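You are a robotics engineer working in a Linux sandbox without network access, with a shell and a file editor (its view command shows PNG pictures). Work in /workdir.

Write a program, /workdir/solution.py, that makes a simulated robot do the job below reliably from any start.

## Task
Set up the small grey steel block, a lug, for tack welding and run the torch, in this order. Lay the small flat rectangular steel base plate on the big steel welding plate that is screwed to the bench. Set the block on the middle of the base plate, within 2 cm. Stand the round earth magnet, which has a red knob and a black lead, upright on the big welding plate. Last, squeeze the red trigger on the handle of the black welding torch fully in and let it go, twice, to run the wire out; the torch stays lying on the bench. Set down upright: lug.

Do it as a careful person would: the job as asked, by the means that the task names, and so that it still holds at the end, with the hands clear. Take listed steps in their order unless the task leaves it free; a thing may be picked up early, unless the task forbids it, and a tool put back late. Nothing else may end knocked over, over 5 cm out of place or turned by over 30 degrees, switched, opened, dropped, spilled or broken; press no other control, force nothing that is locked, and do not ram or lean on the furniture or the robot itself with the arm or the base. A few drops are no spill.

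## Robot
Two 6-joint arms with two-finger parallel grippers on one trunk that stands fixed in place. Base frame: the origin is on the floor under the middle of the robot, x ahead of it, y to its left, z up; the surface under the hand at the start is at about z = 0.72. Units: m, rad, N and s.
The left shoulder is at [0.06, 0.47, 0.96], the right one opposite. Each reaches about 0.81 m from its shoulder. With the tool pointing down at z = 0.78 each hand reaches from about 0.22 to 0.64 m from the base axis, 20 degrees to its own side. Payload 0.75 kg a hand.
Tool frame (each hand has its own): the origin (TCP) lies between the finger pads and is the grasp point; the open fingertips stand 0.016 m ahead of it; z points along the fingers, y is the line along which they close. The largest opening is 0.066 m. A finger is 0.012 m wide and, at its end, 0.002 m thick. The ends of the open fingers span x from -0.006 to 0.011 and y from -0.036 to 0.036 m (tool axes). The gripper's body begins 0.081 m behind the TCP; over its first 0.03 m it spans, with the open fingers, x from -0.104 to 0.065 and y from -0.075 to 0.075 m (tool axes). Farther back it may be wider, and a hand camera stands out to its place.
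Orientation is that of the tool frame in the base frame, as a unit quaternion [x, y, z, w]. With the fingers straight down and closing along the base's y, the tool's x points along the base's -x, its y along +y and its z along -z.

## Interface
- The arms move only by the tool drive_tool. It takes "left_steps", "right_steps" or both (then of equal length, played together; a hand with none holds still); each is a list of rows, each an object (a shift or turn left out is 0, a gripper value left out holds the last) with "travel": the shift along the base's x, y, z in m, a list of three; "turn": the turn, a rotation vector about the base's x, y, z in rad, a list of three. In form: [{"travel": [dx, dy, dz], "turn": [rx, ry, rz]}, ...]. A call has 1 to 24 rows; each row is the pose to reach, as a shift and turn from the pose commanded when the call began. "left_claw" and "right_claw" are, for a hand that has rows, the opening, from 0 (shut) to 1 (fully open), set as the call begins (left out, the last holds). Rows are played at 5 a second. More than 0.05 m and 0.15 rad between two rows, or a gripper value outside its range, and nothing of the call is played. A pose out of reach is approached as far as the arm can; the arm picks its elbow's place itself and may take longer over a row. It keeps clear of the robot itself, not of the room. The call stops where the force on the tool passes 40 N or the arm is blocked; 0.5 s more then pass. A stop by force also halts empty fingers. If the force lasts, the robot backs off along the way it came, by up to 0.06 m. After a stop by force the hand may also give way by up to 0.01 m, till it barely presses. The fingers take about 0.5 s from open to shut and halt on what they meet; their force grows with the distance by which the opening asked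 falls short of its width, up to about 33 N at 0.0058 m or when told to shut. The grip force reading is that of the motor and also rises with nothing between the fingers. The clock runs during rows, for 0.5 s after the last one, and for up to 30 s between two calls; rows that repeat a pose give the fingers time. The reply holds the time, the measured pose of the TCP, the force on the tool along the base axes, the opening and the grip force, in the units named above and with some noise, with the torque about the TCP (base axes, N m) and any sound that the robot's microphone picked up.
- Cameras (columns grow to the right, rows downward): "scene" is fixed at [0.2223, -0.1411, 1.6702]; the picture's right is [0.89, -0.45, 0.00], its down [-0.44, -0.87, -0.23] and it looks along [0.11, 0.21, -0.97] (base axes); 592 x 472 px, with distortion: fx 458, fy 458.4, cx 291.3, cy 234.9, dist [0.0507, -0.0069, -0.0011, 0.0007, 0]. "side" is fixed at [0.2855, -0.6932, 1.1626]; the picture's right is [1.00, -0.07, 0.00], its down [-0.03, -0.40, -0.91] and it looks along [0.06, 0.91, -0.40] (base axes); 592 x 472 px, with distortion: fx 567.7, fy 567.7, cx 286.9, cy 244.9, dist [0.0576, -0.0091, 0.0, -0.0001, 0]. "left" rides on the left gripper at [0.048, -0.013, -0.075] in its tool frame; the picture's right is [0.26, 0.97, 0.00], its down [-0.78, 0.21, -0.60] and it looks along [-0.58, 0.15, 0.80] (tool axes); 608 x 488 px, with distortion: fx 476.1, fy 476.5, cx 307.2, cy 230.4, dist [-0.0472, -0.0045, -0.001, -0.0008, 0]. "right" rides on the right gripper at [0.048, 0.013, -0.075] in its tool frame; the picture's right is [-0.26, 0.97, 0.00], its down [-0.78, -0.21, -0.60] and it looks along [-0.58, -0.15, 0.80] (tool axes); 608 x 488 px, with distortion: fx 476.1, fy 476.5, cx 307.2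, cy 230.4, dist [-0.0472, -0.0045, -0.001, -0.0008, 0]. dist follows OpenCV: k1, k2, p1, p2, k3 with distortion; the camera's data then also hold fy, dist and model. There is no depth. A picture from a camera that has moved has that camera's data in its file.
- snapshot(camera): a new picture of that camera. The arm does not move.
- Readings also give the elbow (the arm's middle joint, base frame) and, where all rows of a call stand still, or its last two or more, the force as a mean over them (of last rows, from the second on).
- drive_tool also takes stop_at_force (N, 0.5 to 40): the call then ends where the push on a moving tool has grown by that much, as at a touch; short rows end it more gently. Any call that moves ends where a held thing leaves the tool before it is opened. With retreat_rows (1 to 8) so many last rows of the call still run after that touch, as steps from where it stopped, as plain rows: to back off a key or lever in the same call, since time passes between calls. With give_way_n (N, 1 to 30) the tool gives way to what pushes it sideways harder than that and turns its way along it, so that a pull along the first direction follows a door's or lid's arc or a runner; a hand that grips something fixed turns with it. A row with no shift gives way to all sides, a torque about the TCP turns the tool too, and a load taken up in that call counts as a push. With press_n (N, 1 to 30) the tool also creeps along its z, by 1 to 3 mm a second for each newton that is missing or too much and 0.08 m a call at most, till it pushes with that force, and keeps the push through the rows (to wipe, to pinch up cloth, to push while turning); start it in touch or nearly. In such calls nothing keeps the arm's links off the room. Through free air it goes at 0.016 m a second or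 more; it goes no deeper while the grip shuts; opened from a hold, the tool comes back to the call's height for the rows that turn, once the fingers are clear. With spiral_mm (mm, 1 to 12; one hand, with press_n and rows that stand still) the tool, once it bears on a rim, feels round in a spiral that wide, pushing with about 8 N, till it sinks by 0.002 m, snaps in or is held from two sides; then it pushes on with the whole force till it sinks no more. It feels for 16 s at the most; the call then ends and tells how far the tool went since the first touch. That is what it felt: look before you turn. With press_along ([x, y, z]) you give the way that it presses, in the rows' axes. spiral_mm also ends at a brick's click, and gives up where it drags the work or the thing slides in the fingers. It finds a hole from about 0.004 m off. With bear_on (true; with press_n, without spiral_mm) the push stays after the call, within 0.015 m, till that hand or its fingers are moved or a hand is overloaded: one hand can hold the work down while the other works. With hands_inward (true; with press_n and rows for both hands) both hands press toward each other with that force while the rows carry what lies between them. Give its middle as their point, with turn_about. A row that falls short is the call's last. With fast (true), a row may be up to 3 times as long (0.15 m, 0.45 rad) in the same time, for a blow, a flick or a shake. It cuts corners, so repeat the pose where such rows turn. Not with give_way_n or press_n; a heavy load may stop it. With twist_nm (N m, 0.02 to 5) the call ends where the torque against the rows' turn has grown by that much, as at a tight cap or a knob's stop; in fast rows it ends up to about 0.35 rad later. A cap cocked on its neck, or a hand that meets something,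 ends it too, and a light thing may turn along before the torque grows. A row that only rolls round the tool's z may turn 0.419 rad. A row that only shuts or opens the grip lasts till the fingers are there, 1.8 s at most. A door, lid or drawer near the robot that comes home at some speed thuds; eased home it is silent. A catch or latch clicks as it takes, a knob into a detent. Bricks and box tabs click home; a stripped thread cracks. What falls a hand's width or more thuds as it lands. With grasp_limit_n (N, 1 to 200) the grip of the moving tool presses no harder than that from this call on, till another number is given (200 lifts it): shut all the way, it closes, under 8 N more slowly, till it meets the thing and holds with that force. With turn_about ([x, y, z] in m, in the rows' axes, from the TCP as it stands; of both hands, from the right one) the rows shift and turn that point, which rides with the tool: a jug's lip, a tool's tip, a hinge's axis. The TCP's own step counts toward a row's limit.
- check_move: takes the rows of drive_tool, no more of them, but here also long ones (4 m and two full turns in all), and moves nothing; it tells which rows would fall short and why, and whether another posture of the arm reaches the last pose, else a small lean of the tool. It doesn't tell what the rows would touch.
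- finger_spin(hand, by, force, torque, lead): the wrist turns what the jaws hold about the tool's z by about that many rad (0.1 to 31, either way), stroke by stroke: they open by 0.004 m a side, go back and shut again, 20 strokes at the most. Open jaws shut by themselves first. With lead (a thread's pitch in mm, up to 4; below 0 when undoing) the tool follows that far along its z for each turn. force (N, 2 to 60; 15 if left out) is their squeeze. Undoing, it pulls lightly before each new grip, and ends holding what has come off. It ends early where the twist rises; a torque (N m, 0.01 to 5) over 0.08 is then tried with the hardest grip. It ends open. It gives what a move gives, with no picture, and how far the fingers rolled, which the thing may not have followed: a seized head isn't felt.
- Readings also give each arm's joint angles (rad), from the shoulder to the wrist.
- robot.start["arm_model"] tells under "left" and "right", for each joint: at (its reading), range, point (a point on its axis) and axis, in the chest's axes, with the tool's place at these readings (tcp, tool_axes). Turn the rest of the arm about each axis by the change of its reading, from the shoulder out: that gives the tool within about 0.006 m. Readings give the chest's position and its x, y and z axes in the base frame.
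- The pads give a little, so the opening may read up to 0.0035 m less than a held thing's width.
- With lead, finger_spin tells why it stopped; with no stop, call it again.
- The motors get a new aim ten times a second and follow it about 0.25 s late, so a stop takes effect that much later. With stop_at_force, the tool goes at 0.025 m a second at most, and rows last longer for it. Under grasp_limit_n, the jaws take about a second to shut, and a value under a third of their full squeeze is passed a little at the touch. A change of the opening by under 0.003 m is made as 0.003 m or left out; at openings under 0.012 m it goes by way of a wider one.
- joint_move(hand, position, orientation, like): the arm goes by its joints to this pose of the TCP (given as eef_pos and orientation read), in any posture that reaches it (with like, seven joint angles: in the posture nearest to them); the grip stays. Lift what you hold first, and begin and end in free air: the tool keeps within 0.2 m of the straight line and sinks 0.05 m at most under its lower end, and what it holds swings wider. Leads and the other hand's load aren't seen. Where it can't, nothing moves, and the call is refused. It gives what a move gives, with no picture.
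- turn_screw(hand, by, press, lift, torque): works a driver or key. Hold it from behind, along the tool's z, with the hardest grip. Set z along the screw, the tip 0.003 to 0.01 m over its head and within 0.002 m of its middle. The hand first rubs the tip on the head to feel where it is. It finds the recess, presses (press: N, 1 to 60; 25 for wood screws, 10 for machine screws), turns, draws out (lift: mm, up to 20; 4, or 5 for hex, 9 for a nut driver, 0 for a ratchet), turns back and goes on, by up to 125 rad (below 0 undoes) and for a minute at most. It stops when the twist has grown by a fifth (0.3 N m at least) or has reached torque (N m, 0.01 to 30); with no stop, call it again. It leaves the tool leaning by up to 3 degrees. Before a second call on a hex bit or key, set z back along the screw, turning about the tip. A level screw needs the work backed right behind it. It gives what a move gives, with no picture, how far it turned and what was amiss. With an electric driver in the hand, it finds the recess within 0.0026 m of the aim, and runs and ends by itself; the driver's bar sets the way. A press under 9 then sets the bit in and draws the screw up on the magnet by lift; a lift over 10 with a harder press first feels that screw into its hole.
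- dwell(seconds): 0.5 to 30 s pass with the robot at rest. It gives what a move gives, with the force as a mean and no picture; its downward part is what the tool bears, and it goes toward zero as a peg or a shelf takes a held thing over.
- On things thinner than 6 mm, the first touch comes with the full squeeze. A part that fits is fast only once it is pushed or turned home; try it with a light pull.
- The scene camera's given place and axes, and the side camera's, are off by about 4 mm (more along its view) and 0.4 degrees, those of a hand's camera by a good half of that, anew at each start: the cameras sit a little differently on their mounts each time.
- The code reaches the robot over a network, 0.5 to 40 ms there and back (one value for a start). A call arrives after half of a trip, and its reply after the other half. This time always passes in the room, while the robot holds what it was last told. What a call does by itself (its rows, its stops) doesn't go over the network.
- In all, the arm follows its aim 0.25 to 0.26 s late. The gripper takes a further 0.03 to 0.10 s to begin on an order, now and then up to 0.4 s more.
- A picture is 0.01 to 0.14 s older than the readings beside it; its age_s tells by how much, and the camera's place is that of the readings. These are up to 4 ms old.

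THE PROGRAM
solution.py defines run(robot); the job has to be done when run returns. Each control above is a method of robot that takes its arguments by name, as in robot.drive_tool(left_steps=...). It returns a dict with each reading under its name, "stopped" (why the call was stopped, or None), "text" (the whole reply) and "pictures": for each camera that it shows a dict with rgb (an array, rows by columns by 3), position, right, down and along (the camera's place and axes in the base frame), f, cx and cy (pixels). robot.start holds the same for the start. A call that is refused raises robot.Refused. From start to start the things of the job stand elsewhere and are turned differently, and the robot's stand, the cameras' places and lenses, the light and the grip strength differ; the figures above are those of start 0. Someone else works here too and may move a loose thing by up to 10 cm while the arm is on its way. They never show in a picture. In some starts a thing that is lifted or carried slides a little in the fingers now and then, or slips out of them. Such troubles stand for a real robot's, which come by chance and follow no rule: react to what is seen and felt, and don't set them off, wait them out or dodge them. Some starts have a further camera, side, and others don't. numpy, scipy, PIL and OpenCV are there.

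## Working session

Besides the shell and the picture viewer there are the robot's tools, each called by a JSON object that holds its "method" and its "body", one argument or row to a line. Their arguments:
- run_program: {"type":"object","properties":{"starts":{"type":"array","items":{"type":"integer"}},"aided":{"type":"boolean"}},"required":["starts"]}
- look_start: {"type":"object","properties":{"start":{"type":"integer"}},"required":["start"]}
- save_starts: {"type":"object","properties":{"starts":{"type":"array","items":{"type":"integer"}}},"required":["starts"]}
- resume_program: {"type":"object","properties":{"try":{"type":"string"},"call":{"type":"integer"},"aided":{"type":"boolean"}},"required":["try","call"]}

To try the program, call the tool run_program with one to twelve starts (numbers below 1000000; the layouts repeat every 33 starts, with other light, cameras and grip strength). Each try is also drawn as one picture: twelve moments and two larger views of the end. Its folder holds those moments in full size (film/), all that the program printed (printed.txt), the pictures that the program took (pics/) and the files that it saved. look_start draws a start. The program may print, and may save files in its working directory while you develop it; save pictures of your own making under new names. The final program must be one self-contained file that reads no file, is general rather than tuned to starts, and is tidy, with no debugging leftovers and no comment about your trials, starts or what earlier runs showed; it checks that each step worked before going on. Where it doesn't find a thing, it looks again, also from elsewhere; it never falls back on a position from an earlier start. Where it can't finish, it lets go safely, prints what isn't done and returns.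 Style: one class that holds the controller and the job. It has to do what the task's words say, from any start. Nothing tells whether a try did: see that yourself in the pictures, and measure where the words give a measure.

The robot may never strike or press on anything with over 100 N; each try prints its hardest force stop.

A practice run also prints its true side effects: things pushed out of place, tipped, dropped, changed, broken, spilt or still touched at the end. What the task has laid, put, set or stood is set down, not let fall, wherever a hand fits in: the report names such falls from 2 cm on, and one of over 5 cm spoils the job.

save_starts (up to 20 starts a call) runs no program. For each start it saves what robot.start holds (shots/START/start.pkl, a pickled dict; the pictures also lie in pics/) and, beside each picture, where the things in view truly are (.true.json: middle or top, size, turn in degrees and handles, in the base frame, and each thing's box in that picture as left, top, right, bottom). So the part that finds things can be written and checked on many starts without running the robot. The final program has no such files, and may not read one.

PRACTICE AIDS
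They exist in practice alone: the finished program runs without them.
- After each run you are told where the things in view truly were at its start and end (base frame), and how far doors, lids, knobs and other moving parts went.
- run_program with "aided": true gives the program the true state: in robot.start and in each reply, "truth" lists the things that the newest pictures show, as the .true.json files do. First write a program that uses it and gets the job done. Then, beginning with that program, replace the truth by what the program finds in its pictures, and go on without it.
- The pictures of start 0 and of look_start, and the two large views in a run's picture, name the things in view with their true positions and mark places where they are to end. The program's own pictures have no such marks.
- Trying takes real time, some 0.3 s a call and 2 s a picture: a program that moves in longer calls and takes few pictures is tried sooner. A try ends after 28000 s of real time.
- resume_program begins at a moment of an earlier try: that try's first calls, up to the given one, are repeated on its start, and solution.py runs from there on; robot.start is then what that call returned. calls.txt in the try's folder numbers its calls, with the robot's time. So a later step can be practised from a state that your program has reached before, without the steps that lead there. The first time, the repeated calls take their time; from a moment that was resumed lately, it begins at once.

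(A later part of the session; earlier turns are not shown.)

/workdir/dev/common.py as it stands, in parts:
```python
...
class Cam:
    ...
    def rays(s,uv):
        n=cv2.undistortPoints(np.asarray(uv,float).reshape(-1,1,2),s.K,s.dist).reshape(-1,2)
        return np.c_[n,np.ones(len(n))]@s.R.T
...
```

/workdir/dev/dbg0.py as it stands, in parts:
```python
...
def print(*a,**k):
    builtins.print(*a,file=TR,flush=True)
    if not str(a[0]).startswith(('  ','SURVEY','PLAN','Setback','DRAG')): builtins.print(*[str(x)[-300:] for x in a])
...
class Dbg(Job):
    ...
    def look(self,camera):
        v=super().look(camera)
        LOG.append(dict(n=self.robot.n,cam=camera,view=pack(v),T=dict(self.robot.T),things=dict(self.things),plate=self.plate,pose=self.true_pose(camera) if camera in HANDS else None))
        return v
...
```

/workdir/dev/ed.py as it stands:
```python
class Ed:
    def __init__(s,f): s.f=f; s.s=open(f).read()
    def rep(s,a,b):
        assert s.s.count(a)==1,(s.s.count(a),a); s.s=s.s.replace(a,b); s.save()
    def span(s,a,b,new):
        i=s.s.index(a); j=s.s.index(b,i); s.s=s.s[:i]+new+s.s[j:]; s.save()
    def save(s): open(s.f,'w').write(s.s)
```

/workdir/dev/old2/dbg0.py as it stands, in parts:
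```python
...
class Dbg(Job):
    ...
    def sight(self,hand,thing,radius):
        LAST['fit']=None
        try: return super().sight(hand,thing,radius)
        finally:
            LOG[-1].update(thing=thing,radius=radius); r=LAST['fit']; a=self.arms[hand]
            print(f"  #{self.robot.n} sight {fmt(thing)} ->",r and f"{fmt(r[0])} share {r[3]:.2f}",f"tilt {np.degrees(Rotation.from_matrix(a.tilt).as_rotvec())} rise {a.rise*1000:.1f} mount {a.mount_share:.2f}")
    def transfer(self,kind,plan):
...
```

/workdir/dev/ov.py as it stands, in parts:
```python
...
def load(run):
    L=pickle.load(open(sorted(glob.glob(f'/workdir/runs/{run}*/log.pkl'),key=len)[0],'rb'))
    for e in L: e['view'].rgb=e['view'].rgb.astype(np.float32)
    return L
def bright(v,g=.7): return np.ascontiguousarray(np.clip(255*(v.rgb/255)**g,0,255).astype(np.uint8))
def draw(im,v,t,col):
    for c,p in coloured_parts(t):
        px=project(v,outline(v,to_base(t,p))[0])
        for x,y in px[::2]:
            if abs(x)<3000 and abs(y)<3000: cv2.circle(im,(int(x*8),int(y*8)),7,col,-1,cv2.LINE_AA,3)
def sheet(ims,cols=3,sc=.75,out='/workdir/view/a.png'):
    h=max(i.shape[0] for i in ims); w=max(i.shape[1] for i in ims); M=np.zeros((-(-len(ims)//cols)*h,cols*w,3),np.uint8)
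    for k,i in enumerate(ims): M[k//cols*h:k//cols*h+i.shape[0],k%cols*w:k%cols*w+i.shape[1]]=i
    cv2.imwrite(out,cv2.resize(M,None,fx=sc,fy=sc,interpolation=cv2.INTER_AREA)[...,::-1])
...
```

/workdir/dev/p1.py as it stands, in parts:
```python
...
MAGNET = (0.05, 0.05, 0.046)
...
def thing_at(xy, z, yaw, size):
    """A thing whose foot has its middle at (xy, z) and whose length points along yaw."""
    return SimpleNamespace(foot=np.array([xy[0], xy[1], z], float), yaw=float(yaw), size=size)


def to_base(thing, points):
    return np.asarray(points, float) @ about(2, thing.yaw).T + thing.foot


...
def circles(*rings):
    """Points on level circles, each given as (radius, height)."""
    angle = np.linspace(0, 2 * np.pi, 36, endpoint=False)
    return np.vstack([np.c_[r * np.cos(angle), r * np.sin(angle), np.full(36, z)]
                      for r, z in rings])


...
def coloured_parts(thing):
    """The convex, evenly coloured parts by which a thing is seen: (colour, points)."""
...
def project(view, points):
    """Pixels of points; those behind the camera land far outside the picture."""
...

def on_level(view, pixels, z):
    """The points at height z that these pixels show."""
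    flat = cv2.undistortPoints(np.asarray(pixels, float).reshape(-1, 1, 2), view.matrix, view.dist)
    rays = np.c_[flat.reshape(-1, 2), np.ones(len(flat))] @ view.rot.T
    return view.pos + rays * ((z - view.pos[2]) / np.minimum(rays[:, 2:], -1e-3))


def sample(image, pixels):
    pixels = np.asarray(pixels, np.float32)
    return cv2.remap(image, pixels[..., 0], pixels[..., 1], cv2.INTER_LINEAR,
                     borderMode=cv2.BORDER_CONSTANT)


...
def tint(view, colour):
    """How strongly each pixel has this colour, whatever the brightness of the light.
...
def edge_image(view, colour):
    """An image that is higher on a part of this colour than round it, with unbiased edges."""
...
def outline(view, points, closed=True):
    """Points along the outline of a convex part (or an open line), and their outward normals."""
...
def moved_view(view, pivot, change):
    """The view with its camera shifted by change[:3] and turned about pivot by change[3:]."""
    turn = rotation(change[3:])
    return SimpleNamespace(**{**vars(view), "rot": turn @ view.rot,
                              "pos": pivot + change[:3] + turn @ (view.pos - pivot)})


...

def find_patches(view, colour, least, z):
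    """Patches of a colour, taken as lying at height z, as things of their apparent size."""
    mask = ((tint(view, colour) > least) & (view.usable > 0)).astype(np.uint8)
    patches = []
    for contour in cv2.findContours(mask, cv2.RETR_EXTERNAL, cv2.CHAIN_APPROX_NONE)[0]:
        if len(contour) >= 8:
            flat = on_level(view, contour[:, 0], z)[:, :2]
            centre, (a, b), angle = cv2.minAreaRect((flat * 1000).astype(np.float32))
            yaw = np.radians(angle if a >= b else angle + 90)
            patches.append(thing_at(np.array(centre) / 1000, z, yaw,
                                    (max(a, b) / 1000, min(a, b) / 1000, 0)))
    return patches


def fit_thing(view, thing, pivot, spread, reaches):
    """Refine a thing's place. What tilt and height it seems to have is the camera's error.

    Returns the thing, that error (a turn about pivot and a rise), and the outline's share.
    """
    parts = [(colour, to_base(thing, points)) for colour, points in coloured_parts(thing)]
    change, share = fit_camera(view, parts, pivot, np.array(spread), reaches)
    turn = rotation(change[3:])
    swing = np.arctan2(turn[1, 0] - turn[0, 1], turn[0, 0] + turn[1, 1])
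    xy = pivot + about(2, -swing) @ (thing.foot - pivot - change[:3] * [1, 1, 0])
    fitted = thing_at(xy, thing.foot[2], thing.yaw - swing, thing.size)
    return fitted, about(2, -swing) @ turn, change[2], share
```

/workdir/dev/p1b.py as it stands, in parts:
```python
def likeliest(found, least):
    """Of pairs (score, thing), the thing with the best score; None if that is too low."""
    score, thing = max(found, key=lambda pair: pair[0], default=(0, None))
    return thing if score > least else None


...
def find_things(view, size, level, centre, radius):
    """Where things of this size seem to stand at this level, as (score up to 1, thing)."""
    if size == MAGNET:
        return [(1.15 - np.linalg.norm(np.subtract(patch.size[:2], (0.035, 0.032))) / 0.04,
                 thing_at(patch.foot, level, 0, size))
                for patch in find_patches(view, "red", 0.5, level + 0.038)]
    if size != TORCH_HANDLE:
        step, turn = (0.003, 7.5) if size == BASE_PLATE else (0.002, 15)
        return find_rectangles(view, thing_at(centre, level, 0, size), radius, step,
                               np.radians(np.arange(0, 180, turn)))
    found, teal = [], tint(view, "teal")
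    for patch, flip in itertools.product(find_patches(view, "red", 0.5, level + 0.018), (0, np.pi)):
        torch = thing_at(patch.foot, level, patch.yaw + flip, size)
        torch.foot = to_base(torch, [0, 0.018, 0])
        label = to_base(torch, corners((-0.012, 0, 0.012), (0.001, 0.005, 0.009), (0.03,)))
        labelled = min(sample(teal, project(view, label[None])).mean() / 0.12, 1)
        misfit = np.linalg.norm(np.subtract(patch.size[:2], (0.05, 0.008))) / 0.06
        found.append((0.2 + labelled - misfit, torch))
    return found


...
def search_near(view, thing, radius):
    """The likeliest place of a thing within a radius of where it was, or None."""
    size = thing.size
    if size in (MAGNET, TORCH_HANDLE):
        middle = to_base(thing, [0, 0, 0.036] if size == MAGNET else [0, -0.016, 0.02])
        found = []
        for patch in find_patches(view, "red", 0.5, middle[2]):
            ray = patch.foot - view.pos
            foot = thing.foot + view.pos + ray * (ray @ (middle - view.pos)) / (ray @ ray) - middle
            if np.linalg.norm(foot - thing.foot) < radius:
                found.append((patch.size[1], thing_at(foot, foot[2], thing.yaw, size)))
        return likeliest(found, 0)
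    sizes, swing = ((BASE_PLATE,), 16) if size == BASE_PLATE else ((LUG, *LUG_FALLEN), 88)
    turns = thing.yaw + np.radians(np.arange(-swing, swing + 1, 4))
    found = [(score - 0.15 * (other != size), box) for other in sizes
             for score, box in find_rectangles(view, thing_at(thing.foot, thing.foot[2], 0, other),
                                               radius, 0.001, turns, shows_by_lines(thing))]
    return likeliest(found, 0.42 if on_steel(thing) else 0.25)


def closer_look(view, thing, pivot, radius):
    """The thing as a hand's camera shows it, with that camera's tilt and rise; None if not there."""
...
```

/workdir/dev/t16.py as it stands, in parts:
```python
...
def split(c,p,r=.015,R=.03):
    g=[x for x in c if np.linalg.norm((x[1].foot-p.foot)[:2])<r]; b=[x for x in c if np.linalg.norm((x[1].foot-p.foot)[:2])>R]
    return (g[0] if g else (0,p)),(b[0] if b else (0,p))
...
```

{"method": "run_program", "body": {
  "starts": [0,2,6,15,30]
}}

```text
start 0: the program ran to its end; ended at 1220 s after 411 calls; force stops 0; side effects: none; picture: runs/014_start0/film.png
truly, at the start (base frame, m): steel base plate middle [0.292, 0.04, 0.724], turned 98.0 degrees; welding plate top [0.55, 0.24, 0.732], turned -90.0 degrees; steel lug middle [0.308, 0.267, 0.735], turned 147.0 degrees; steel base plate top top [0.292, 0.04, 0.728], turned 98.0 degrees; earth magnet middle [0.577, -0.094, 0.743], turned 29.0 degrees; torch trigger middle [0.444, -0.207, 0.735], slid to -0.0 (shut 0.0, open 0.005); welding torch middle [0.435, -0.186, 0.735], turned -90.0 degrees; drive wheel middle [0.65, -0.165, 0.85], turned to 0.0 degrees (shut 0.0, open 360.0); bench grinder start button middle [0.572, -0.249, 0.765], slid to -0.0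 (shut 0.0, open 0.005); pliers middle [0.552, 0.477, 0.728], turned 5.0 degrees; earth lead middle [0.565, -0.267, 0.736]; bench grinder stop button middle [0.572, -0.293, 0.765], slid to -0.0 (shut 0.0, open 0.005); wire brush middle [0.535, 0.565, 0.74], turned 0.0 degrees
truly, at the end (base frame, m): steel base plate middle [0.493, 0.318, 0.736], turned 103.0 degrees; welding plate top [0.55, 0.24, 0.732], turned -90.0 degrees; steel lug middle [0.491, 0.32, 0.755], turned 122.0 degrees; steel base plate top top [0.493, 0.318, 0.74], turned 103.0 degrees; earth magnet middle [0.467, 0.117, 0.755], turned 80.0 degrees; torch trigger middle [0.442, -0.206, 0.735], slid to -0.0 (shut 0.0, open 0.005)
truly, parts that move: torch trigger slides from 0 (shut) to 5 (open) mm: -0 at the start, -0 to 5.1 on the way, -0 at the end; drive wheel turns from 0 (shut) to 360 (open) degrees: 0 at the start, 0 to 0 on the way, 0 at the end; bench grinder start button slides from 0 (shut) to 5 (open) mm: -0 at the start, -0 to -0 on the way, -0 at the end; bench grinder stop button slides from 0 (shut) to 5 (open) mm: -0 at the start, -0 to -0 on the way, -0 at the end; bench scale tare button slides from 0 (shut) to 2 (open) mm: -0 at the start, -0 to -0 on the way, -0 at the end; welder power switch turns from 0 (shut) to 90 (open) degrees: 90 at the start, 90 to 90 on the way, 90 at the end
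The job is done.
real 1533 calls 411 clock 1220.0

start 2: the program ran to its end; ended at 766 s after 225 calls; force stops 0; side effects: none; picture: runs/014_start2/film.png
truly, at the start (base frame, m): steel base plate middle [0.274, 0.011, 0.724], turned 63.0 degrees; welding plate top [0.65, 0.24, 0.732], turned -90.0 degrees; steel lug middle [0.475, 0.136, 0.735], turned -140.0 degrees; steel base plate top top [0.274, 0.011, 0.728], turned 63.0 degrees; earth magnet middle [0.639, -0.097, 0.743], turned -10.0 degrees; torch trigger middle [0.544, -0.206, 0.735], slid to -0.0 (shut 0.0, open 0.005); welding torch middle [0.535, -0.186, 0.735], turned -90.0 degrees; bench grinder start button middle [0.672, -0.249, 0.765], slid to -0.0 (shut 0.0, open 0.005); drive wheel middle [0.75, -0.165, 0.85], turned to 0.0 degrees (shut 0.0, open 360.0); earth lead middle [0.648, -0.276, 0.731]; bench grinder stop button middle [0.672, -0.293, 0.765], slid to -0.0 (shut 0.0, open 0.005)
truly, at the end (base frame, m): steel base plate middle [0.582, 0.31, 0.736], turned 126.0 degrees; welding plate top [0.65, 0.24, 0.732], turned -90.0 degrees; steel lug middle [0.587, 0.308, 0.755], turned -164.0 degrees; steel base plate top top [0.582, 0.31, 0.74], turned 126.0 degrees; earth magnet middle [0.553, 0.16, 0.755], turned -36.0 degrees; torch trigger middle [0.53, -0.208, 0.735], slid to -0.0 (shut 0.0, open 0.005)
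truly, parts that move: torch trigger slides from 0 (shut) to 5 (open) mm: -0 at the start, -0 to 5 on the way, -0 at the end; bench grinder start button slides from 0 (shut) to 5 (open) mm: -0 at the start, -0 to -0 on the way, -0 at the end; drive wheel turns from 0 (shut) to 360 (open) degrees: 0 at the start, 0 to 0 on the way, 0 at the end; bench grinder stop button slides from 0 (shut) to 5 (open) mm: -0 at the start, -0 to -0 on the way, -0 at the end; bench scale tare button slides from 0 (shut) to 2 (open) mm: -0 at the start, -0 to -0 on the way, -0 at the end; welder power switch turns from 0 (shut) to 90 (open) degrees: 90 at the start, 90 to 90 on the way, 90 at the end; current dial turns from -60 (shut) to 60 (open) degrees: 0 at the start, 0 to 0 on the way, 0 at the end
The job is done.
real 1002 calls 225 clock 765.8

start 6: the program ran to its end; ended at 492 s after 162 calls; force stops 0; side effects: none; picture: runs/014_start6/film.png
truly, at the start (base frame, m): steel base plate middle [0.302, 0.034, 0.724], turned 116.0 degrees; welding plate top [0.55, 0.24, 0.732], turned -90.0 degrees; steel lug middle [0.289, 0.268, 0.735], turned 158.0 degrees; steel base plate top top [0.302, 0.034, 0.728], turned 116.0 degrees; earth magnet middle [0.578, -0.012, 0.743], turned -68.0 degrees; torch trigger middle [0.444, -0.207, 0.735], slid to -0.0 (shut 0.0, open 0.005); welding torch middle [0.435, -0.186, 0.735], turned -90.0 degrees; pliers middle [0.552, 0.477, 0.728], turned 5.0 degrees; drive wheel middle [0.65, -0.165, 0.85], turned to 0.0 degrees (shut 0.0, open 360.0); bench grinder start button middle [0.572, -0.249, 0.765], slid to -0.0 (shut 0.0, open 0.005); wire brush middle [0.535, 0.565, 0.74], turned 0.0 degrees; bench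 grinder stop button middle [0.572, -0.293, 0.765], slid to -0.0 (shut 0.0, open 0.005); earth lead middle [0.551, -0.362, 0.727]
truly, at the end (base frame, m): steel base plate middle [0.487, 0.312, 0.736], turned 122.0 degrees; welding plate top [0.55, 0.24, 0.732], turned -90.0 degrees; steel lug middle [0.486, 0.316, 0.755], turned 173.0 degrees; steel base plate top top [0.487, 0.312, 0.74], turned 122.0 degrees; earth magnet middle [0.449, 0.105, 0.755], turned -49.0 degrees; torch trigger middle [0.442, -0.206, 0.735], slid to -0.0 (shut 0.0, open 0.005)
truly, parts that move: torch trigger slides from 0 (shut) to 5 (open) mm: -0 at the start, -0 to 5.1 on the way, -0 at the end; drive wheel turns from 0 (shut) to 360 (open) degrees: 0 at the start, 0 to 0 on the way, 0 at the end; bench grinder start button slides from 0 (shut) to 5 (open) mm: -0 at the start, -0 to -0 on the way, -0 at the end; bench grinder stop button slides from 0 (shut) to 5 (open) mm: -0 at the start, -0 to -0 on the way, -0 at the end
The job is done.
real 769 calls 162 clock 491.7

start 15: the program ran to its end; ended at 1067 s after 352 calls; force stops 1, the hardest at 40 N; side effects: none; picture: runs/014_start15/film.png
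truly, at the start (base frame, m): steel base plate middle [0.262, 0.166, 0.724], turned 80.0 degrees; welding plate top [0.55, 0.29, 0.732], turned -90.0 degrees; steel lug middle [0.353, 0.365, 0.735], turned -87.0 degrees; steel base plate top top [0.262, 0.166, 0.728], turned 80.0 degrees; earth magnet middle [0.558, -0.035, 0.743], turned 30.0 degrees; torch trigger middle [0.444, -0.156, 0.735], slid to -0.0 (shut 0.0, open 0.005); welding torch middle [0.435, -0.136, 0.735], turned -90.0 degrees; pliers middle [0.552, 0.527, 0.728], turned 5.0 degrees; bench grinder start button middle [0.572, -0.199, 0.765], slid to -0.0 (shut 0.0, open 0.005); earth lead middle [0.554, -0.214, 0.733]; drive wheel middle [0.65, -0.115, 0.85], turned to 0.0 degrees (shut 0.0, open 360.0); bench grinder stop button middle [0.572, -0.243, 0.765], slid to -0.0 (shut 0.0, open 0.005); wire brush middle [0.535, 0.615, 0.74], turned 0.0 degrees
truly, at the end (base frame, m): steel base plate middle [0.484, 0.36, 0.736], turned 81.0 degrees; welding plate top [0.55, 0.29, 0.732], turned -90.0 degrees; steel lug middle [0.483, 0.361, 0.755], turned -89.0 degrees; steel base plate top top [0.484, 0.36, 0.74], turned 81.0 degrees; earth magnet middle [0.452, 0.162, 0.755], turned 124.0 degrees; torch trigger middle [0.443, -0.156, 0.735], slid to -0.0 (shut 0.0, open 0.005)
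truly, parts that move: torch trigger slides from 0 (shut) to 5 (open) mm: -0 at the start, -0 to 5 on the way, -0 at the end; bench grinder start button slides from 0 (shut) to 5 (open) mm: -0 at the start, -0 to -0 on the way, -0 at the end; drive wheel turns from 0 (shut) to 360 (open) degrees: 0 at the start, 0 to 0 on the way, 0 at the end; bench grinder stop button slides from 0 (shut) to 5 (open) mm: -0 at the start, -0 to -0 on the way, -0 at the end; bench scale tare button slides from 0 (shut) to 2 (open) mm: -0 at the start, -0 to -0 on the way, -0 at the end; welder power switch turns from 0 (shut) to 90 (open) degrees: 90 at the start, 90 to 90 on the way, 90 at the end; current dial turns from -60 (shut) to 60 (open) degrees: 0 at the start, 0 to 0 on the way, 0 at the end; trigger mode switch turns from 0 (shut) to 90 (open) degrees: 0 at the start, 0 to 0 on the way, 0 at the end
The job is done.
real 1395 calls 352 clock 1067.0

start 30: the program ran to its end; ended at 459 s after 153 calls; force stops 0; side effects: none; picture: runs/014_start30/film.png
truly, at the start (base frame, m): steel base plate middle [0.219, 0.07, 0.724], turned 96.0 degrees; welding plate top [0.6, 0.19, 0.732], turned -90.0 degrees; steel lug middle [0.432, 0.099, 0.735], turned -8.0 degrees; steel base plate top top [0.219, 0.07, 0.728], turned 96.0 degrees; earth magnet middle [0.596, -0.078, 0.743], turned 170.0 degrees; torch trigger middle [0.494, -0.257, 0.735], slid to -0.0 (shut 0.0, open 0.005); welding torch middle [0.485, -0.236, 0.735], turned -90.0 degrees; pliers middle [0.602, 0.427, 0.728], turned 5.0 degrees; drive wheel middle [0.7, -0.215, 0.85], turned to 0.0 degrees (shut 0.0, open 360.0); bench grinder start button middle [0.622, -0.299,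 0.765], slid to -0.0 (shut 0.0, open 0.005); bench grinder stop button middle [0.622, -0.343, 0.765], slid to -0.0 (shut 0.0, open 0.005)
truly, at the end (base frame, m): steel base plate middle [0.544, 0.28, 0.736], turned 101.0 degrees; welding plate top [0.6, 0.19, 0.732], turned -90.0 degrees; steel lug middle [0.545, 0.28, 0.755], turned 12.0 degrees; steel base plate top top [0.544, 0.28, 0.74], turned 101.0 degrees; earth magnet middle [0.514, 0.041, 0.755], turned -166.0 degrees; torch trigger middle [0.491, -0.257, 0.735], slid to -0.0 (shut 0.0, open 0.005)
truly, parts that move: torch trigger slides from 0 (shut) to 5 (open) mm: -0 at the start, -0 to 5.1 on the way, -0 at the end; drive wheel turns from 0 (shut) to 360 (open) degrees: 0 at the start, 0 to 0 on the way, 0 at the end; bench grinder start button slides from 0 (shut) to 5 (open) mm: -0 at the start, -0 to -0 on the way, -0 at the end; bench grinder stop button slides from 0 (shut) to 5 (open) mm: -0 at the start, -0 to -0 on the way, -0 at the end; bench scale tare button slides from 0 (shut) to 2 (open) mm: -0 at the start, -0 to -0 on the way, -0 at the end; welder power switch turns from 0 (shut) to 90 (open) degrees: 90 at the start, 90 to 90 on the way, 90 at the end
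The job is done.
real 698 calls 153 clock 459.4
```

```bash
cd /workdir/dev; for r in 0 15 2 6 30; do echo == $r; python tr.py 014_start$r | cut -c1-150; done
```

```text
== 0
PLAN steel base plate left cost -0.2 turn 180 lean 0 goal (492,315,732) 100.0
    17 l 293,35,780 -84,0 d-2,4,-25 F-1,2,1 e1.26 w0 !! row 6 the held thing lef
PLAN steel base plate left cost -0.2 turn 180 lean 0 goal (492,315,732) 100.0
PLAN steel lug left cost 0.1 turn 180 lean 0 goal (494,324,740) 140.0
    #58 sight (308,270,720) 144.4 -> None share 0.16 tilt [0.3 0.9 0. ] rise 6.8 Setback: the hand does not see the thing as it was.
PLAN steel lug left cost 0.1 turn 180 lean 0 goal (494,327,740) 150.0
    76 l 494,317,800 330,0 d-25,2,-1 F-8,2,-1 e1.52 w0 !! row 8 the held thing lef
PLAN steel lug left cost 4.1 turn 180 lean -30 goal (340,250,720) -120.0
    #91 sight (452,314,740) -58.1 -> (430,320,740) -58.5 (0.04, 0.02, 0.03) share 0.92 tilt [-0.3 -0. 0. ] rise 11.6 Setback: the hand does not see th
    SURVEY #156 steel lug [ 280. -400.] None 0.30/0.30 (451,-437,720) 30.0 Setback: not found: lug.
PLAN steel lug left cost 0.8 turn 90 lean 0 goal (495,324,740) 120.0
PLAN earth magnet right cost 10.2 turn 350 lean 50 goal (461,115,732) -310.0
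    #241 sight (576,-93,720) 0.0 -> None share 0.41 tilt [0. 0. 0.] rise 0.0 Setback: the hand does not see the thing as it was.
PLAN earth magnet right cost 11.7 turn 350 lean 50 goal (461,115,732) -310.0
    #261 sight (567,-94,720) -0.0 -> None share 0.36 tilt [-2.2 -3.7 0. ] rise 8.0 Setback: the hand does not see the thing as it was.
PLAN earth magnet right cost 13.2 turn 350 lean 50 goal (461,115,732) -310.0
    #286 sight (567,-93,720) -0.0 -> None share 0.50 tilt [-2.2 -4. -0. ] rise 8.2 Setback: the hand does not see the thing as it was.
PLAN earth magnet right cost 14.7 turn 350 lean 50 goal (461,115,732) -310.0
    #303 sight (576,-92,720) 0.0 -> None share 0.48 tilt [0. 0. 0.] rise 0.0 Setback: the hand does not see the thing as it was.
PLAN earth magnet right cost 16.4 turn 350 lean 50 goal (461,115,732) -310.0
    327 r 564,-93,762 350,50 d-2,-1,-7 F12,15,-6 e0.95 w66 Setback: something is in the way of the right hand.
PLAN earth magnet right cost 17.7 turn 350 lean 50 goal (461,115,732) -310.0
== 15
DRAG
PLAN steel base plate left cost 0.1 turn 0 lean 0 goal (481,359,732) 80.0
PLAN steel lug left cost 0.2 turn 0 lean 10 goal (476,360,740) 90.0
PLAN earth magnet left cost 5.9 turn 300 lean 50 goal (512,160,732) -10.0
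    #82 sight (550,-48,720) 0.0 -> None share 0.36 tilt [-2.6 -2. -0. ] rise 4.1 Setback: the hand does not see the thing as it was.
PLAN earth magnet left cost 7.1 turn 330 lean 50 goal (452,159,732) -330.0
    114 l 511,-19,803 -30,50 d26,-16,-39 F1,1,-0 e0.81 w31 !! row 24 the force on the t
PLAN earth magnet left cost 7.5 turn 300 lean 50 goal (512,160,732) -10.0
    #148 sight (553,-48,720) 0.0 -> None share 0.47 tilt [-2.9 -2.1 -0. ] rise 4.0 Setback: the hand does not see the thing as it was.
PLAN earth magnet left cost 8.1 turn 330 lean 50 goal (452,159,732) -330.0
    #176 sight (558,-45,720) -0.0 -> None share 0.46 tilt [-1.8 -2.3 -0. ] rise -0.4 Setback: the hand does not see the thing as it was.
PLAN earth magnet left cost 9.7 turn 330 lean 50 goal (452,159,732) -330.0
    208 l 556,-44,781 -30,50 d2,-0,-7 F5,-5,-1 e0.67 w0 !! row 7 the held thing lef
PLAN earth magnet right cost 9.9 turn 0 lean 50 goal (310,10,720) 100.0
    243 r 464,-33,952 -0,50 d55,3,-111 F-2,-3,2 e0.95 w0 !! row 18 the held thing lef
PLAN earth magnet right cost 8.1 turn 10 lean 50 goal (310,10,720) 90.0
PLAN earth magnet left cost 0.1 turn 90 lean -10 goal (452,159,732) 0.0
== 2
PLAN steel base plate left cost 0.7 turn 0 lean -10 goal (579,312,732) 130.0
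PLAN steel lug left cost 1.4 turn 180 lean -10 goal (568,318,740) 20.0
PLAN steel lug left cost 0.4 turn 180 lean -10 goal (570,311,740) 20.0
PLAN earth magnet right cost 10.1 turn 10 lean 50 goal (370,10,720) 10.0
PLAN earth magnet left cost 0.7 turn 320 lean 20 goal (549,172,732) 0.0
== 6
PLAN steel base plate left cost -0.1 turn 180 lean 0 goal (486,312,732) 120.0
PLAN steel lug left cost 0.1 turn 180 lean -10 goal (482,312,740) 170.0
PLAN earth magnet left cost 5.5 turn 300 lean 50 goal (458,112,732) -20.0
    #79 sight (572,-22,720) 0.0 -> None share 0.44 tilt [-3.3 -1.8 -0. ] rise 6.0 Setback: the hand does not see the thing as it was.
PLAN earth magnet left cost 6.4 turn 340 lean 50 goal (458,112,732) -340.0
== 30
DRAG
PLAN steel base plate left cost 1.9 turn 180 lean 0 goal (541,278,732) 100.0
PLAN steel lug left cost 0.6 turn 0 lean -10 goal (547,267,740) 190.0
PLAN earth magnet right cost 6.2 turn 10 lean 50 goal (513,48,732) 20.0
```

```bash
cd /workdir/dev; cat > ov2.py <<'EOF'
"""python ov2.py run:n,n run:n ... : hand views with guess (yellow) and the fit (green), whatever its share"""
import ov,sys
from ov import *
ims=[]
for a in sys.argv[1:]:
    run,ns=a.split(':'); L=load(run)
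    for e in L:
        if e['n'] in map(int,ns.split(',')):
            v=e['view']; im=bright(v); im[v.usable==0]=im[v.usable==0]*[1,1,.5]; txt=f"{run[-4:]} #{e['n']}"
            if 'thing' in e:
                draw(im,v,e['thing'],(255,255,0)); got=[]; f0=ov.fit_thing
                def spy(*a,**k):
                    got.append(f0(*a,**k)); return got[-1]
                ov.fit_thing=spy; ov.closer_look(v,e['thing'],e['pose'][0],e['radius']); ov.fit_thing=f0
                if got:
                    r=got[-1]; v2=moved_view(v,e['pose'][0],np.r_[0,0,r[2],Rotation.from_matrix(r[1]).as_rotvec()]); draw(im,v2,r[0],(0,255,0)); txt+=f' {r[3]:.2f}'
            cv2.putText(im,txt,(5,470),0,.8,(0,255,255),2); ims.append(im)
sheet(ims[:12],3 if len(ims)<10 else 4,.75 if len(ims)<10 else .6)
EOF
python ov2.py 014_start0:241,261,286 014_start15:82,176 014_start6:79
```

```text
(no output)
```

View /workdir/view/a.png

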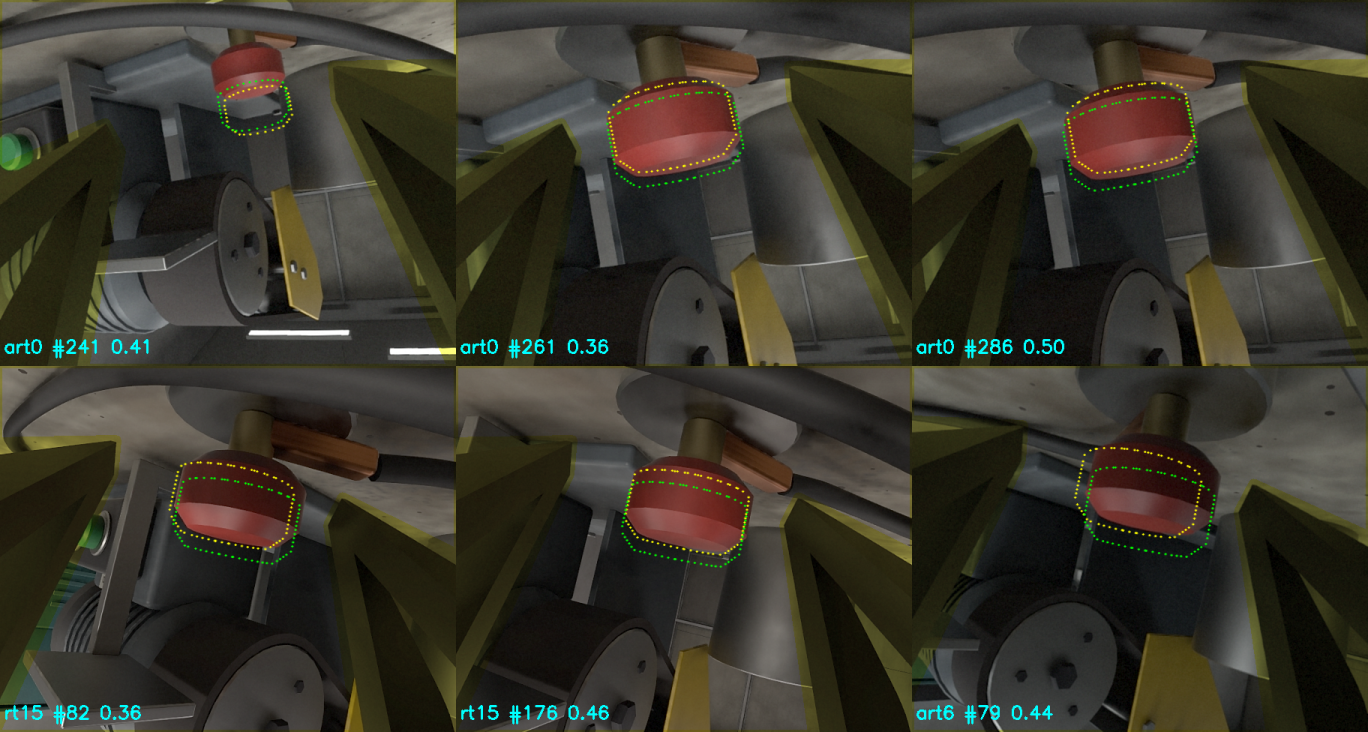

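```bash
cd /workdir/dev; cat > e2.py <<'EOF'
from ed import Ed
e=Ed('p1.py')
e.span("def on_level(","def sample(",'''def rays(view, pixels):
    """The directions in which these pixels look."""
    flat = cv2.undistortPoints(np.asarray(pixels, float).reshape(-1, 1, 2), view.matrix, view.dist)
    return np.c_[flat.reshape(-1, 2), np.ones(len(flat))] @ view.rot.T


def on_level(view, pixels, z):
    """The points at height z that these pixels show."""
    ways = rays(view, pixels)
    return view.pos + ways * ((z - view.pos[2]) / np.minimum(ways[:, 2:], -1e-3))


''')
e.span("def find_patches(","def fit_thing(",'''def red_outlines(view):
    """The pixels round each red patch."""
    mask = ((tint(view, "red") > 0.5) & (view.usable > 0)).astype(np.uint8)
    contours = cv2.findContours(mask, cv2.RETR_EXTERNAL, cv2.CHAIN_APPROX_NONE)[0]
    return [contour[:, 0] for contour in contours if len(contour) >= 8]


def red_patches(view, z):
    """The red patches, taken as lying at height z, as things of their apparent size."""
    patches = []
    for pixels in red_outlines(view):
        centre, (a, b), angle = cv2.minAreaRect(np.float32(on_level(view, pixels, z)[:, :2] * 1000))
        patches.append(thing_at(np.array(centre) / 1000, z, np.radians(angle + 90 * (a < b)),
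                                (max(a, b) / 1000, min(a, b) / 1000, 0)))
    return patches


''')
e=Ed('p1b.py')
e.rep('find_patches(view, "red", 0.5, level + 0.038)','red_patches(view, level + 0.038)')
e.rep('find_patches(view, "red", 0.5, level + 0.018)','red_patches(view, level + 0.018)')
e.span('        for patch in find_patches(view, "red", 0.5, middle[2]):','        return likeliest(found, 0)','''        for pixels in red_outlines(view):
            ray = rays(view, cv2.minAreaRect(pixels)[0])[0]
            foot = thing.foot + view.pos + ray * (ray @ (middle - view.pos)) / (ray @ ray) - middle
            if np.linalg.norm(foot - thing.foot) < radius:
                found.append((cv2.contourArea(pixels), thing_at(foot, foot[2], thing.yaw, size)))
''')
EOF
python e2.py; cat > t32.py <<'EOF'
import ov
from ov import *
V=[]
for r in ('014_start0','014_start15','014_start6','014_start2','014_start30','012_start6','012_start16','011_start13','011_start3'):
    V+=[(r,e) for e in load(r) if 'thing' in e and e['thing'].size==MAGNET]
print(len(V))
cp=ov.coloured_parts; f0=ov.fit_thing
def ev(rings,show=False):
    ov.coloured_parts=lambda t:[('red',circles(*rings))]
    S=[]
    for r,e in V:
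        got=[]
        def spy(*a,**k):
            got.append(f0(*a,**k)); return got[-1]
        ov.fit_thing=spy; ov.closer_look(e['view'],e['thing'],e['pose'][0],e['radius'])
        S.append(got[-1][3] if got else 0)
        if show and S[-1]<.75: print(r,e['n'],round(S[-1],2))
    print(rings,np.round([np.mean(S),np.percentile(S,10),min(S)],3))
base=[(.016,.030),(.016,.042),(.012,.046)]
ev(base)
for lo in ((.012,.026),(.010,.026),(.008,.026),(.010,.027),(.008,.025),(.010,.025)): ev([lo]+base)
EOF
python t32.py
```

```text
84
[(0.016, 0.03), (0.016, 0.042), (0.012, 0.046)] [0.759 0.655 0.408]
[(0.012, 0.026), (0.016, 0.03), (0.016, 0.042), (0.012, 0.046)] [0.669 0.571 0.45 ]
[(0.01, 0.026), (0.016, 0.03), (0.016, 0.042), (0.012, 0.046)] [0.699 0.63  0.564]
[(0.008, 0.026), (0.016, 0.03), (0.016, 0.042), (0.012, 0.046)] [0.743 0.574 0.486]
[(0.01, 0.027), (0.016, 0.03), (0.016, 0.042), (0.012, 0.046)] [0.743 0.584 0.486]
[(0.008, 0.025), (0.016, 0.03), (0.016, 0.042), (0.012, 0.046)] [0.697 0.614 0.531]
[(0.01, 0.025), (0.016, 0.03), (0.016, 0.042), (0.012, 0.046)] [0.661 0.557 0.381]
```

```bash
cd /workdir/dev; sed -i 's/^ev(base)/ev(base,True); raise SystemExit/; s/S\[-1\]<.75/S[-1]<.655/' t32.py; python t32.py; python ov2.py 014_start0:241,261,286 014_start15:82,176 014_start6:79
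```

```text
84
014_start0 241 0.41
014_start0 254 0.47
014_start0 257 0.64
014_start0 303 0.45
014_start0 347 0.64
014_start15 75 0.65
014_start15 259 0.65
014_start6 68 0.65
012_start6 53 0.65
[(0.016, 0.03), (0.016, 0.042), (0.012, 0.046)] [0.759 0.655 0.408]
```

View /workdir/view/a.png

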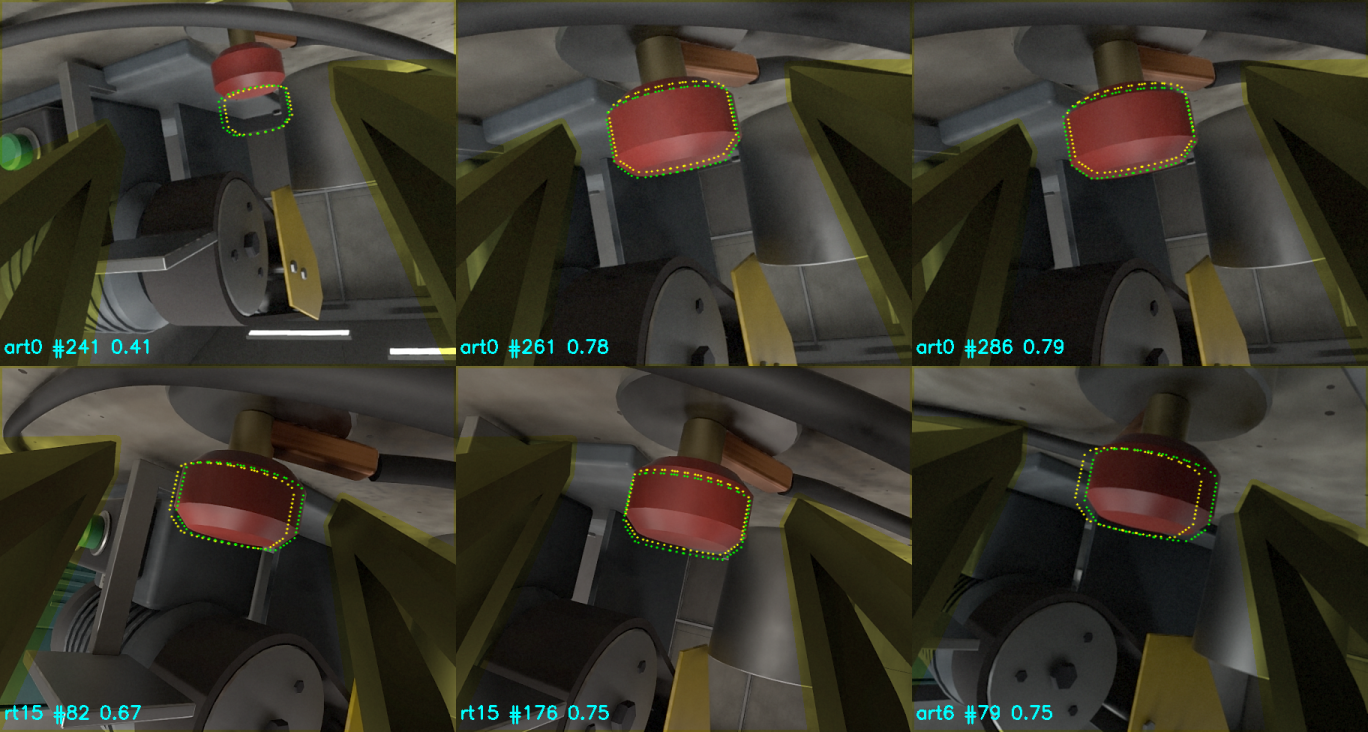

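```bash
cd /workdir/dev; cat > t33.py <<'EOF'
from ov import *
np.set_printoptions(precision=4,suppress=True)
for e in load('014_start0'):
    if e['n'] in (241,254,303):
        v,t=e['view'],e['thing']; s=search_near(v,t,.045); print(e['n'],t.foot,s.foot,[(cv2.minAreaRect(p)[0],cv2.contourArea(p)) for p in red_outlines(v)], project(v,to_base(s,[0,0,.036])))
        for n in (1,2,3,4):
            r=fit_thing(v,s,e['pose'][0],(0.01, 0.01, 0.006, 0.03, 0.03, 0.001),(24,12,6,3)[:n]); print(r[0].foot,r[2],r[3])
EOF
python t33.py
```

```text
241 [ 0.5762 -0.093   0.72  ] [ 0.5698 -0.0929  0.7021] [((329.9416809082031, 94.0770263671875), 5474.5)] [329.9417  94.077 ]
[ 0.5674 -0.0929  0.7021] -0.004317838133442726 0.3424657534246575
[ 0.5671 -0.0928  0.7021] -0.005495832237599634 0.47368421052631576
[ 0.5679 -0.093   0.7021] -0.00509917411745012 0.5263157894736842
[ 0.5688 -0.093   0.7021] -0.002454751582639983 0.40789473684210525
254 [ 0.5761 -0.0924  0.72  ] [ 0.5695 -0.0925  0.7023] [((324.2648010253906, 90.14004516601562), 5563.5)] [324.2648  90.14  ]
[ 0.567  -0.0923  0.7023] -0.003772794268783051 0.4246575342465753
[ 0.5673 -0.0923  0.7023] -0.005197992171238573 0.56
[ 0.5682 -0.0926  0.7023] -0.0048853784632358396 0.5657894736842105
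[ 0.5699 -0.0931  0.7023] -0.0022149689998774745 0.47368421052631576
303 [ 0.5761 -0.0924  0.72  ] [ 0.5702 -0.0925  0.7026] [((328.59600830078125, 111.02800750732422), 5368.0)] [328.596 111.028]
[ 0.5671 -0.0921  0.7026] -0.0042707026860793204 0.3424657534246575
[ 0.5669 -0.0919  0.7026] -0.00520139215973142 0.4805194805194805
[ 0.5676 -0.0917  0.7026] -0.00509637015828851 0.4935064935064935
[ 0.5662 -0.0907  0.7026] -0.0031666445124261134 0.45454545454545453
```

```bash
cd /workdir/dev; cat > t33.py <<'EOF'
from ov import *
ims=[]
for run,ns in (('014_start0',(241,257)),('014_start15',(75,82))):
  for e in load(run):
    if e['n'] in ns:
        v,t=e['view'],e['thing']; s=search_near(v,t,.045)
        r=fit_thing(v,s,e['pose'][0],(0.01, 0.01, 0.006, 0.03, 0.03, 0.001),(24,12,6,3))
        v2=moved_view(v,e['pose'][0],np.r_[0,0,r[2],Rotation.from_matrix(r[1]).as_rotvec()])
        px=project(v2,outline(v2,to_base(r[0],coloured_parts(t)[0][1]))[0]); c=px.mean(0).astype(int); h=int(np.ptp(px[:,0])*.65); x0,y0=max(c[0]-h,0),max(c[1]-h,0)
        E=edge_image(v,'red'); T=tint(v,'red')
        for im in (bright(v),np.dstack([np.clip(E*3+100,0,255)]*3).astype(np.uint8),np.dstack([np.clip(T*130+60,0,255)]*3).astype(np.uint8)):
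            k=300/(2*h); im=cv2.resize(im[y0:y0+2*h,x0:x0+2*h],(300,300))
            for x,y in px[::2]: cv2.circle(im,(int((x-x0+.5)*k),int((y-y0+.5)*k)),1,(0,255,0),-1)
            ims.append(im)
sheet([ims[i*3+j] for j in range(3) for i in range(4)],4,1)
EOF
python t33.py
```

```text
(no output)
```

View /workdir/view/a.png

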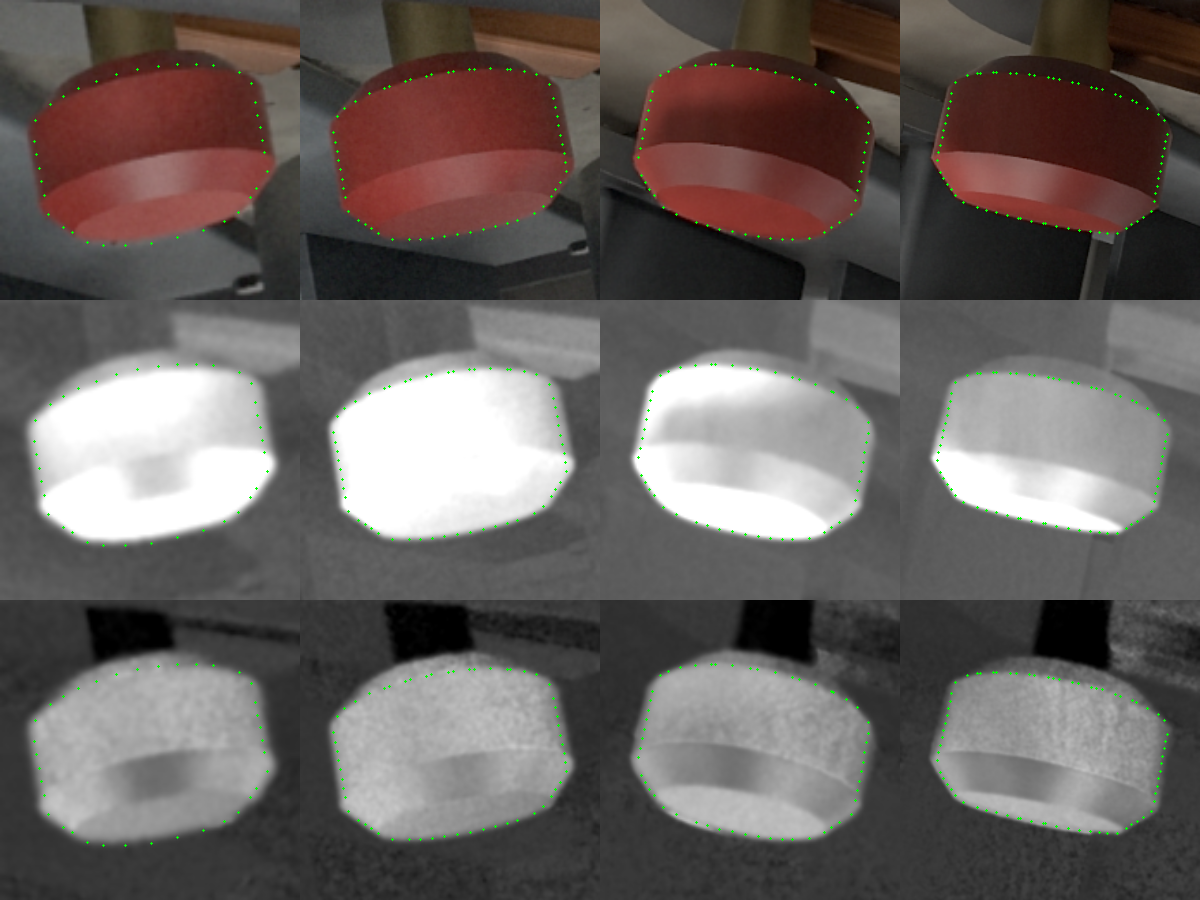

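```bash
cd /workdir/dev; sed -i '/^base=/,$d' t32.py; cat >> t32.py <<'EOF'
V=V[::2]
for zl in (.0305,.031,.032):
  for zt,rt in ((.042,.012),(.0425,.012),(.043,.012),(.042,.011)):
    ev([(.016,zl),(.016,zt),(rt,.046)])
EOF
python t32.py
```

```text
84
[(0.016, 0.0305), (0.016, 0.042), (0.012, 0.046)] [0.873 0.731 0.526]
[(0.016, 0.0305), (0.016, 0.0425), (0.012, 0.046)] [0.831 0.716 0.52 ]
[(0.016, 0.0305), (0.016, 0.043), (0.012, 0.046)] [0.795 0.68  0.467]
[(0.016, 0.0305), (0.016, 0.042), (0.011, 0.046)] [0.939 0.857 0.592]
[(0.016, 0.031), (0.016, 0.042), (0.012, 0.046)] [0.976 0.913 0.846]
[(0.016, 0.031), (0.016, 0.0425), (0.012, 0.046)] [0.936 0.837 0.771]
[(0.016, 0.031), (0.016, 0.043), (0.012, 0.046)] [0.88  0.784 0.693]
[(0.016, 0.031), (0.016, 0.042), (0.011, 0.046)] [0.971 0.93  0.854]
[(0.016, 0.032), (0.016, 0.042), (0.012, 0.046)] [0.984 0.955 0.877]
[(0.016, 0.032), (0.016, 0.0425), (0.012, 0.046)] [0.985 0.954 0.901]
[(0.016, 0.032), (0.016, 0.043), (0.012, 0.046)] [0.942 0.893 0.862]
[(0.016, 0.032), (0.016, 0.042), (0.011, 0.046)] [0.864 0.778 0.738]
```

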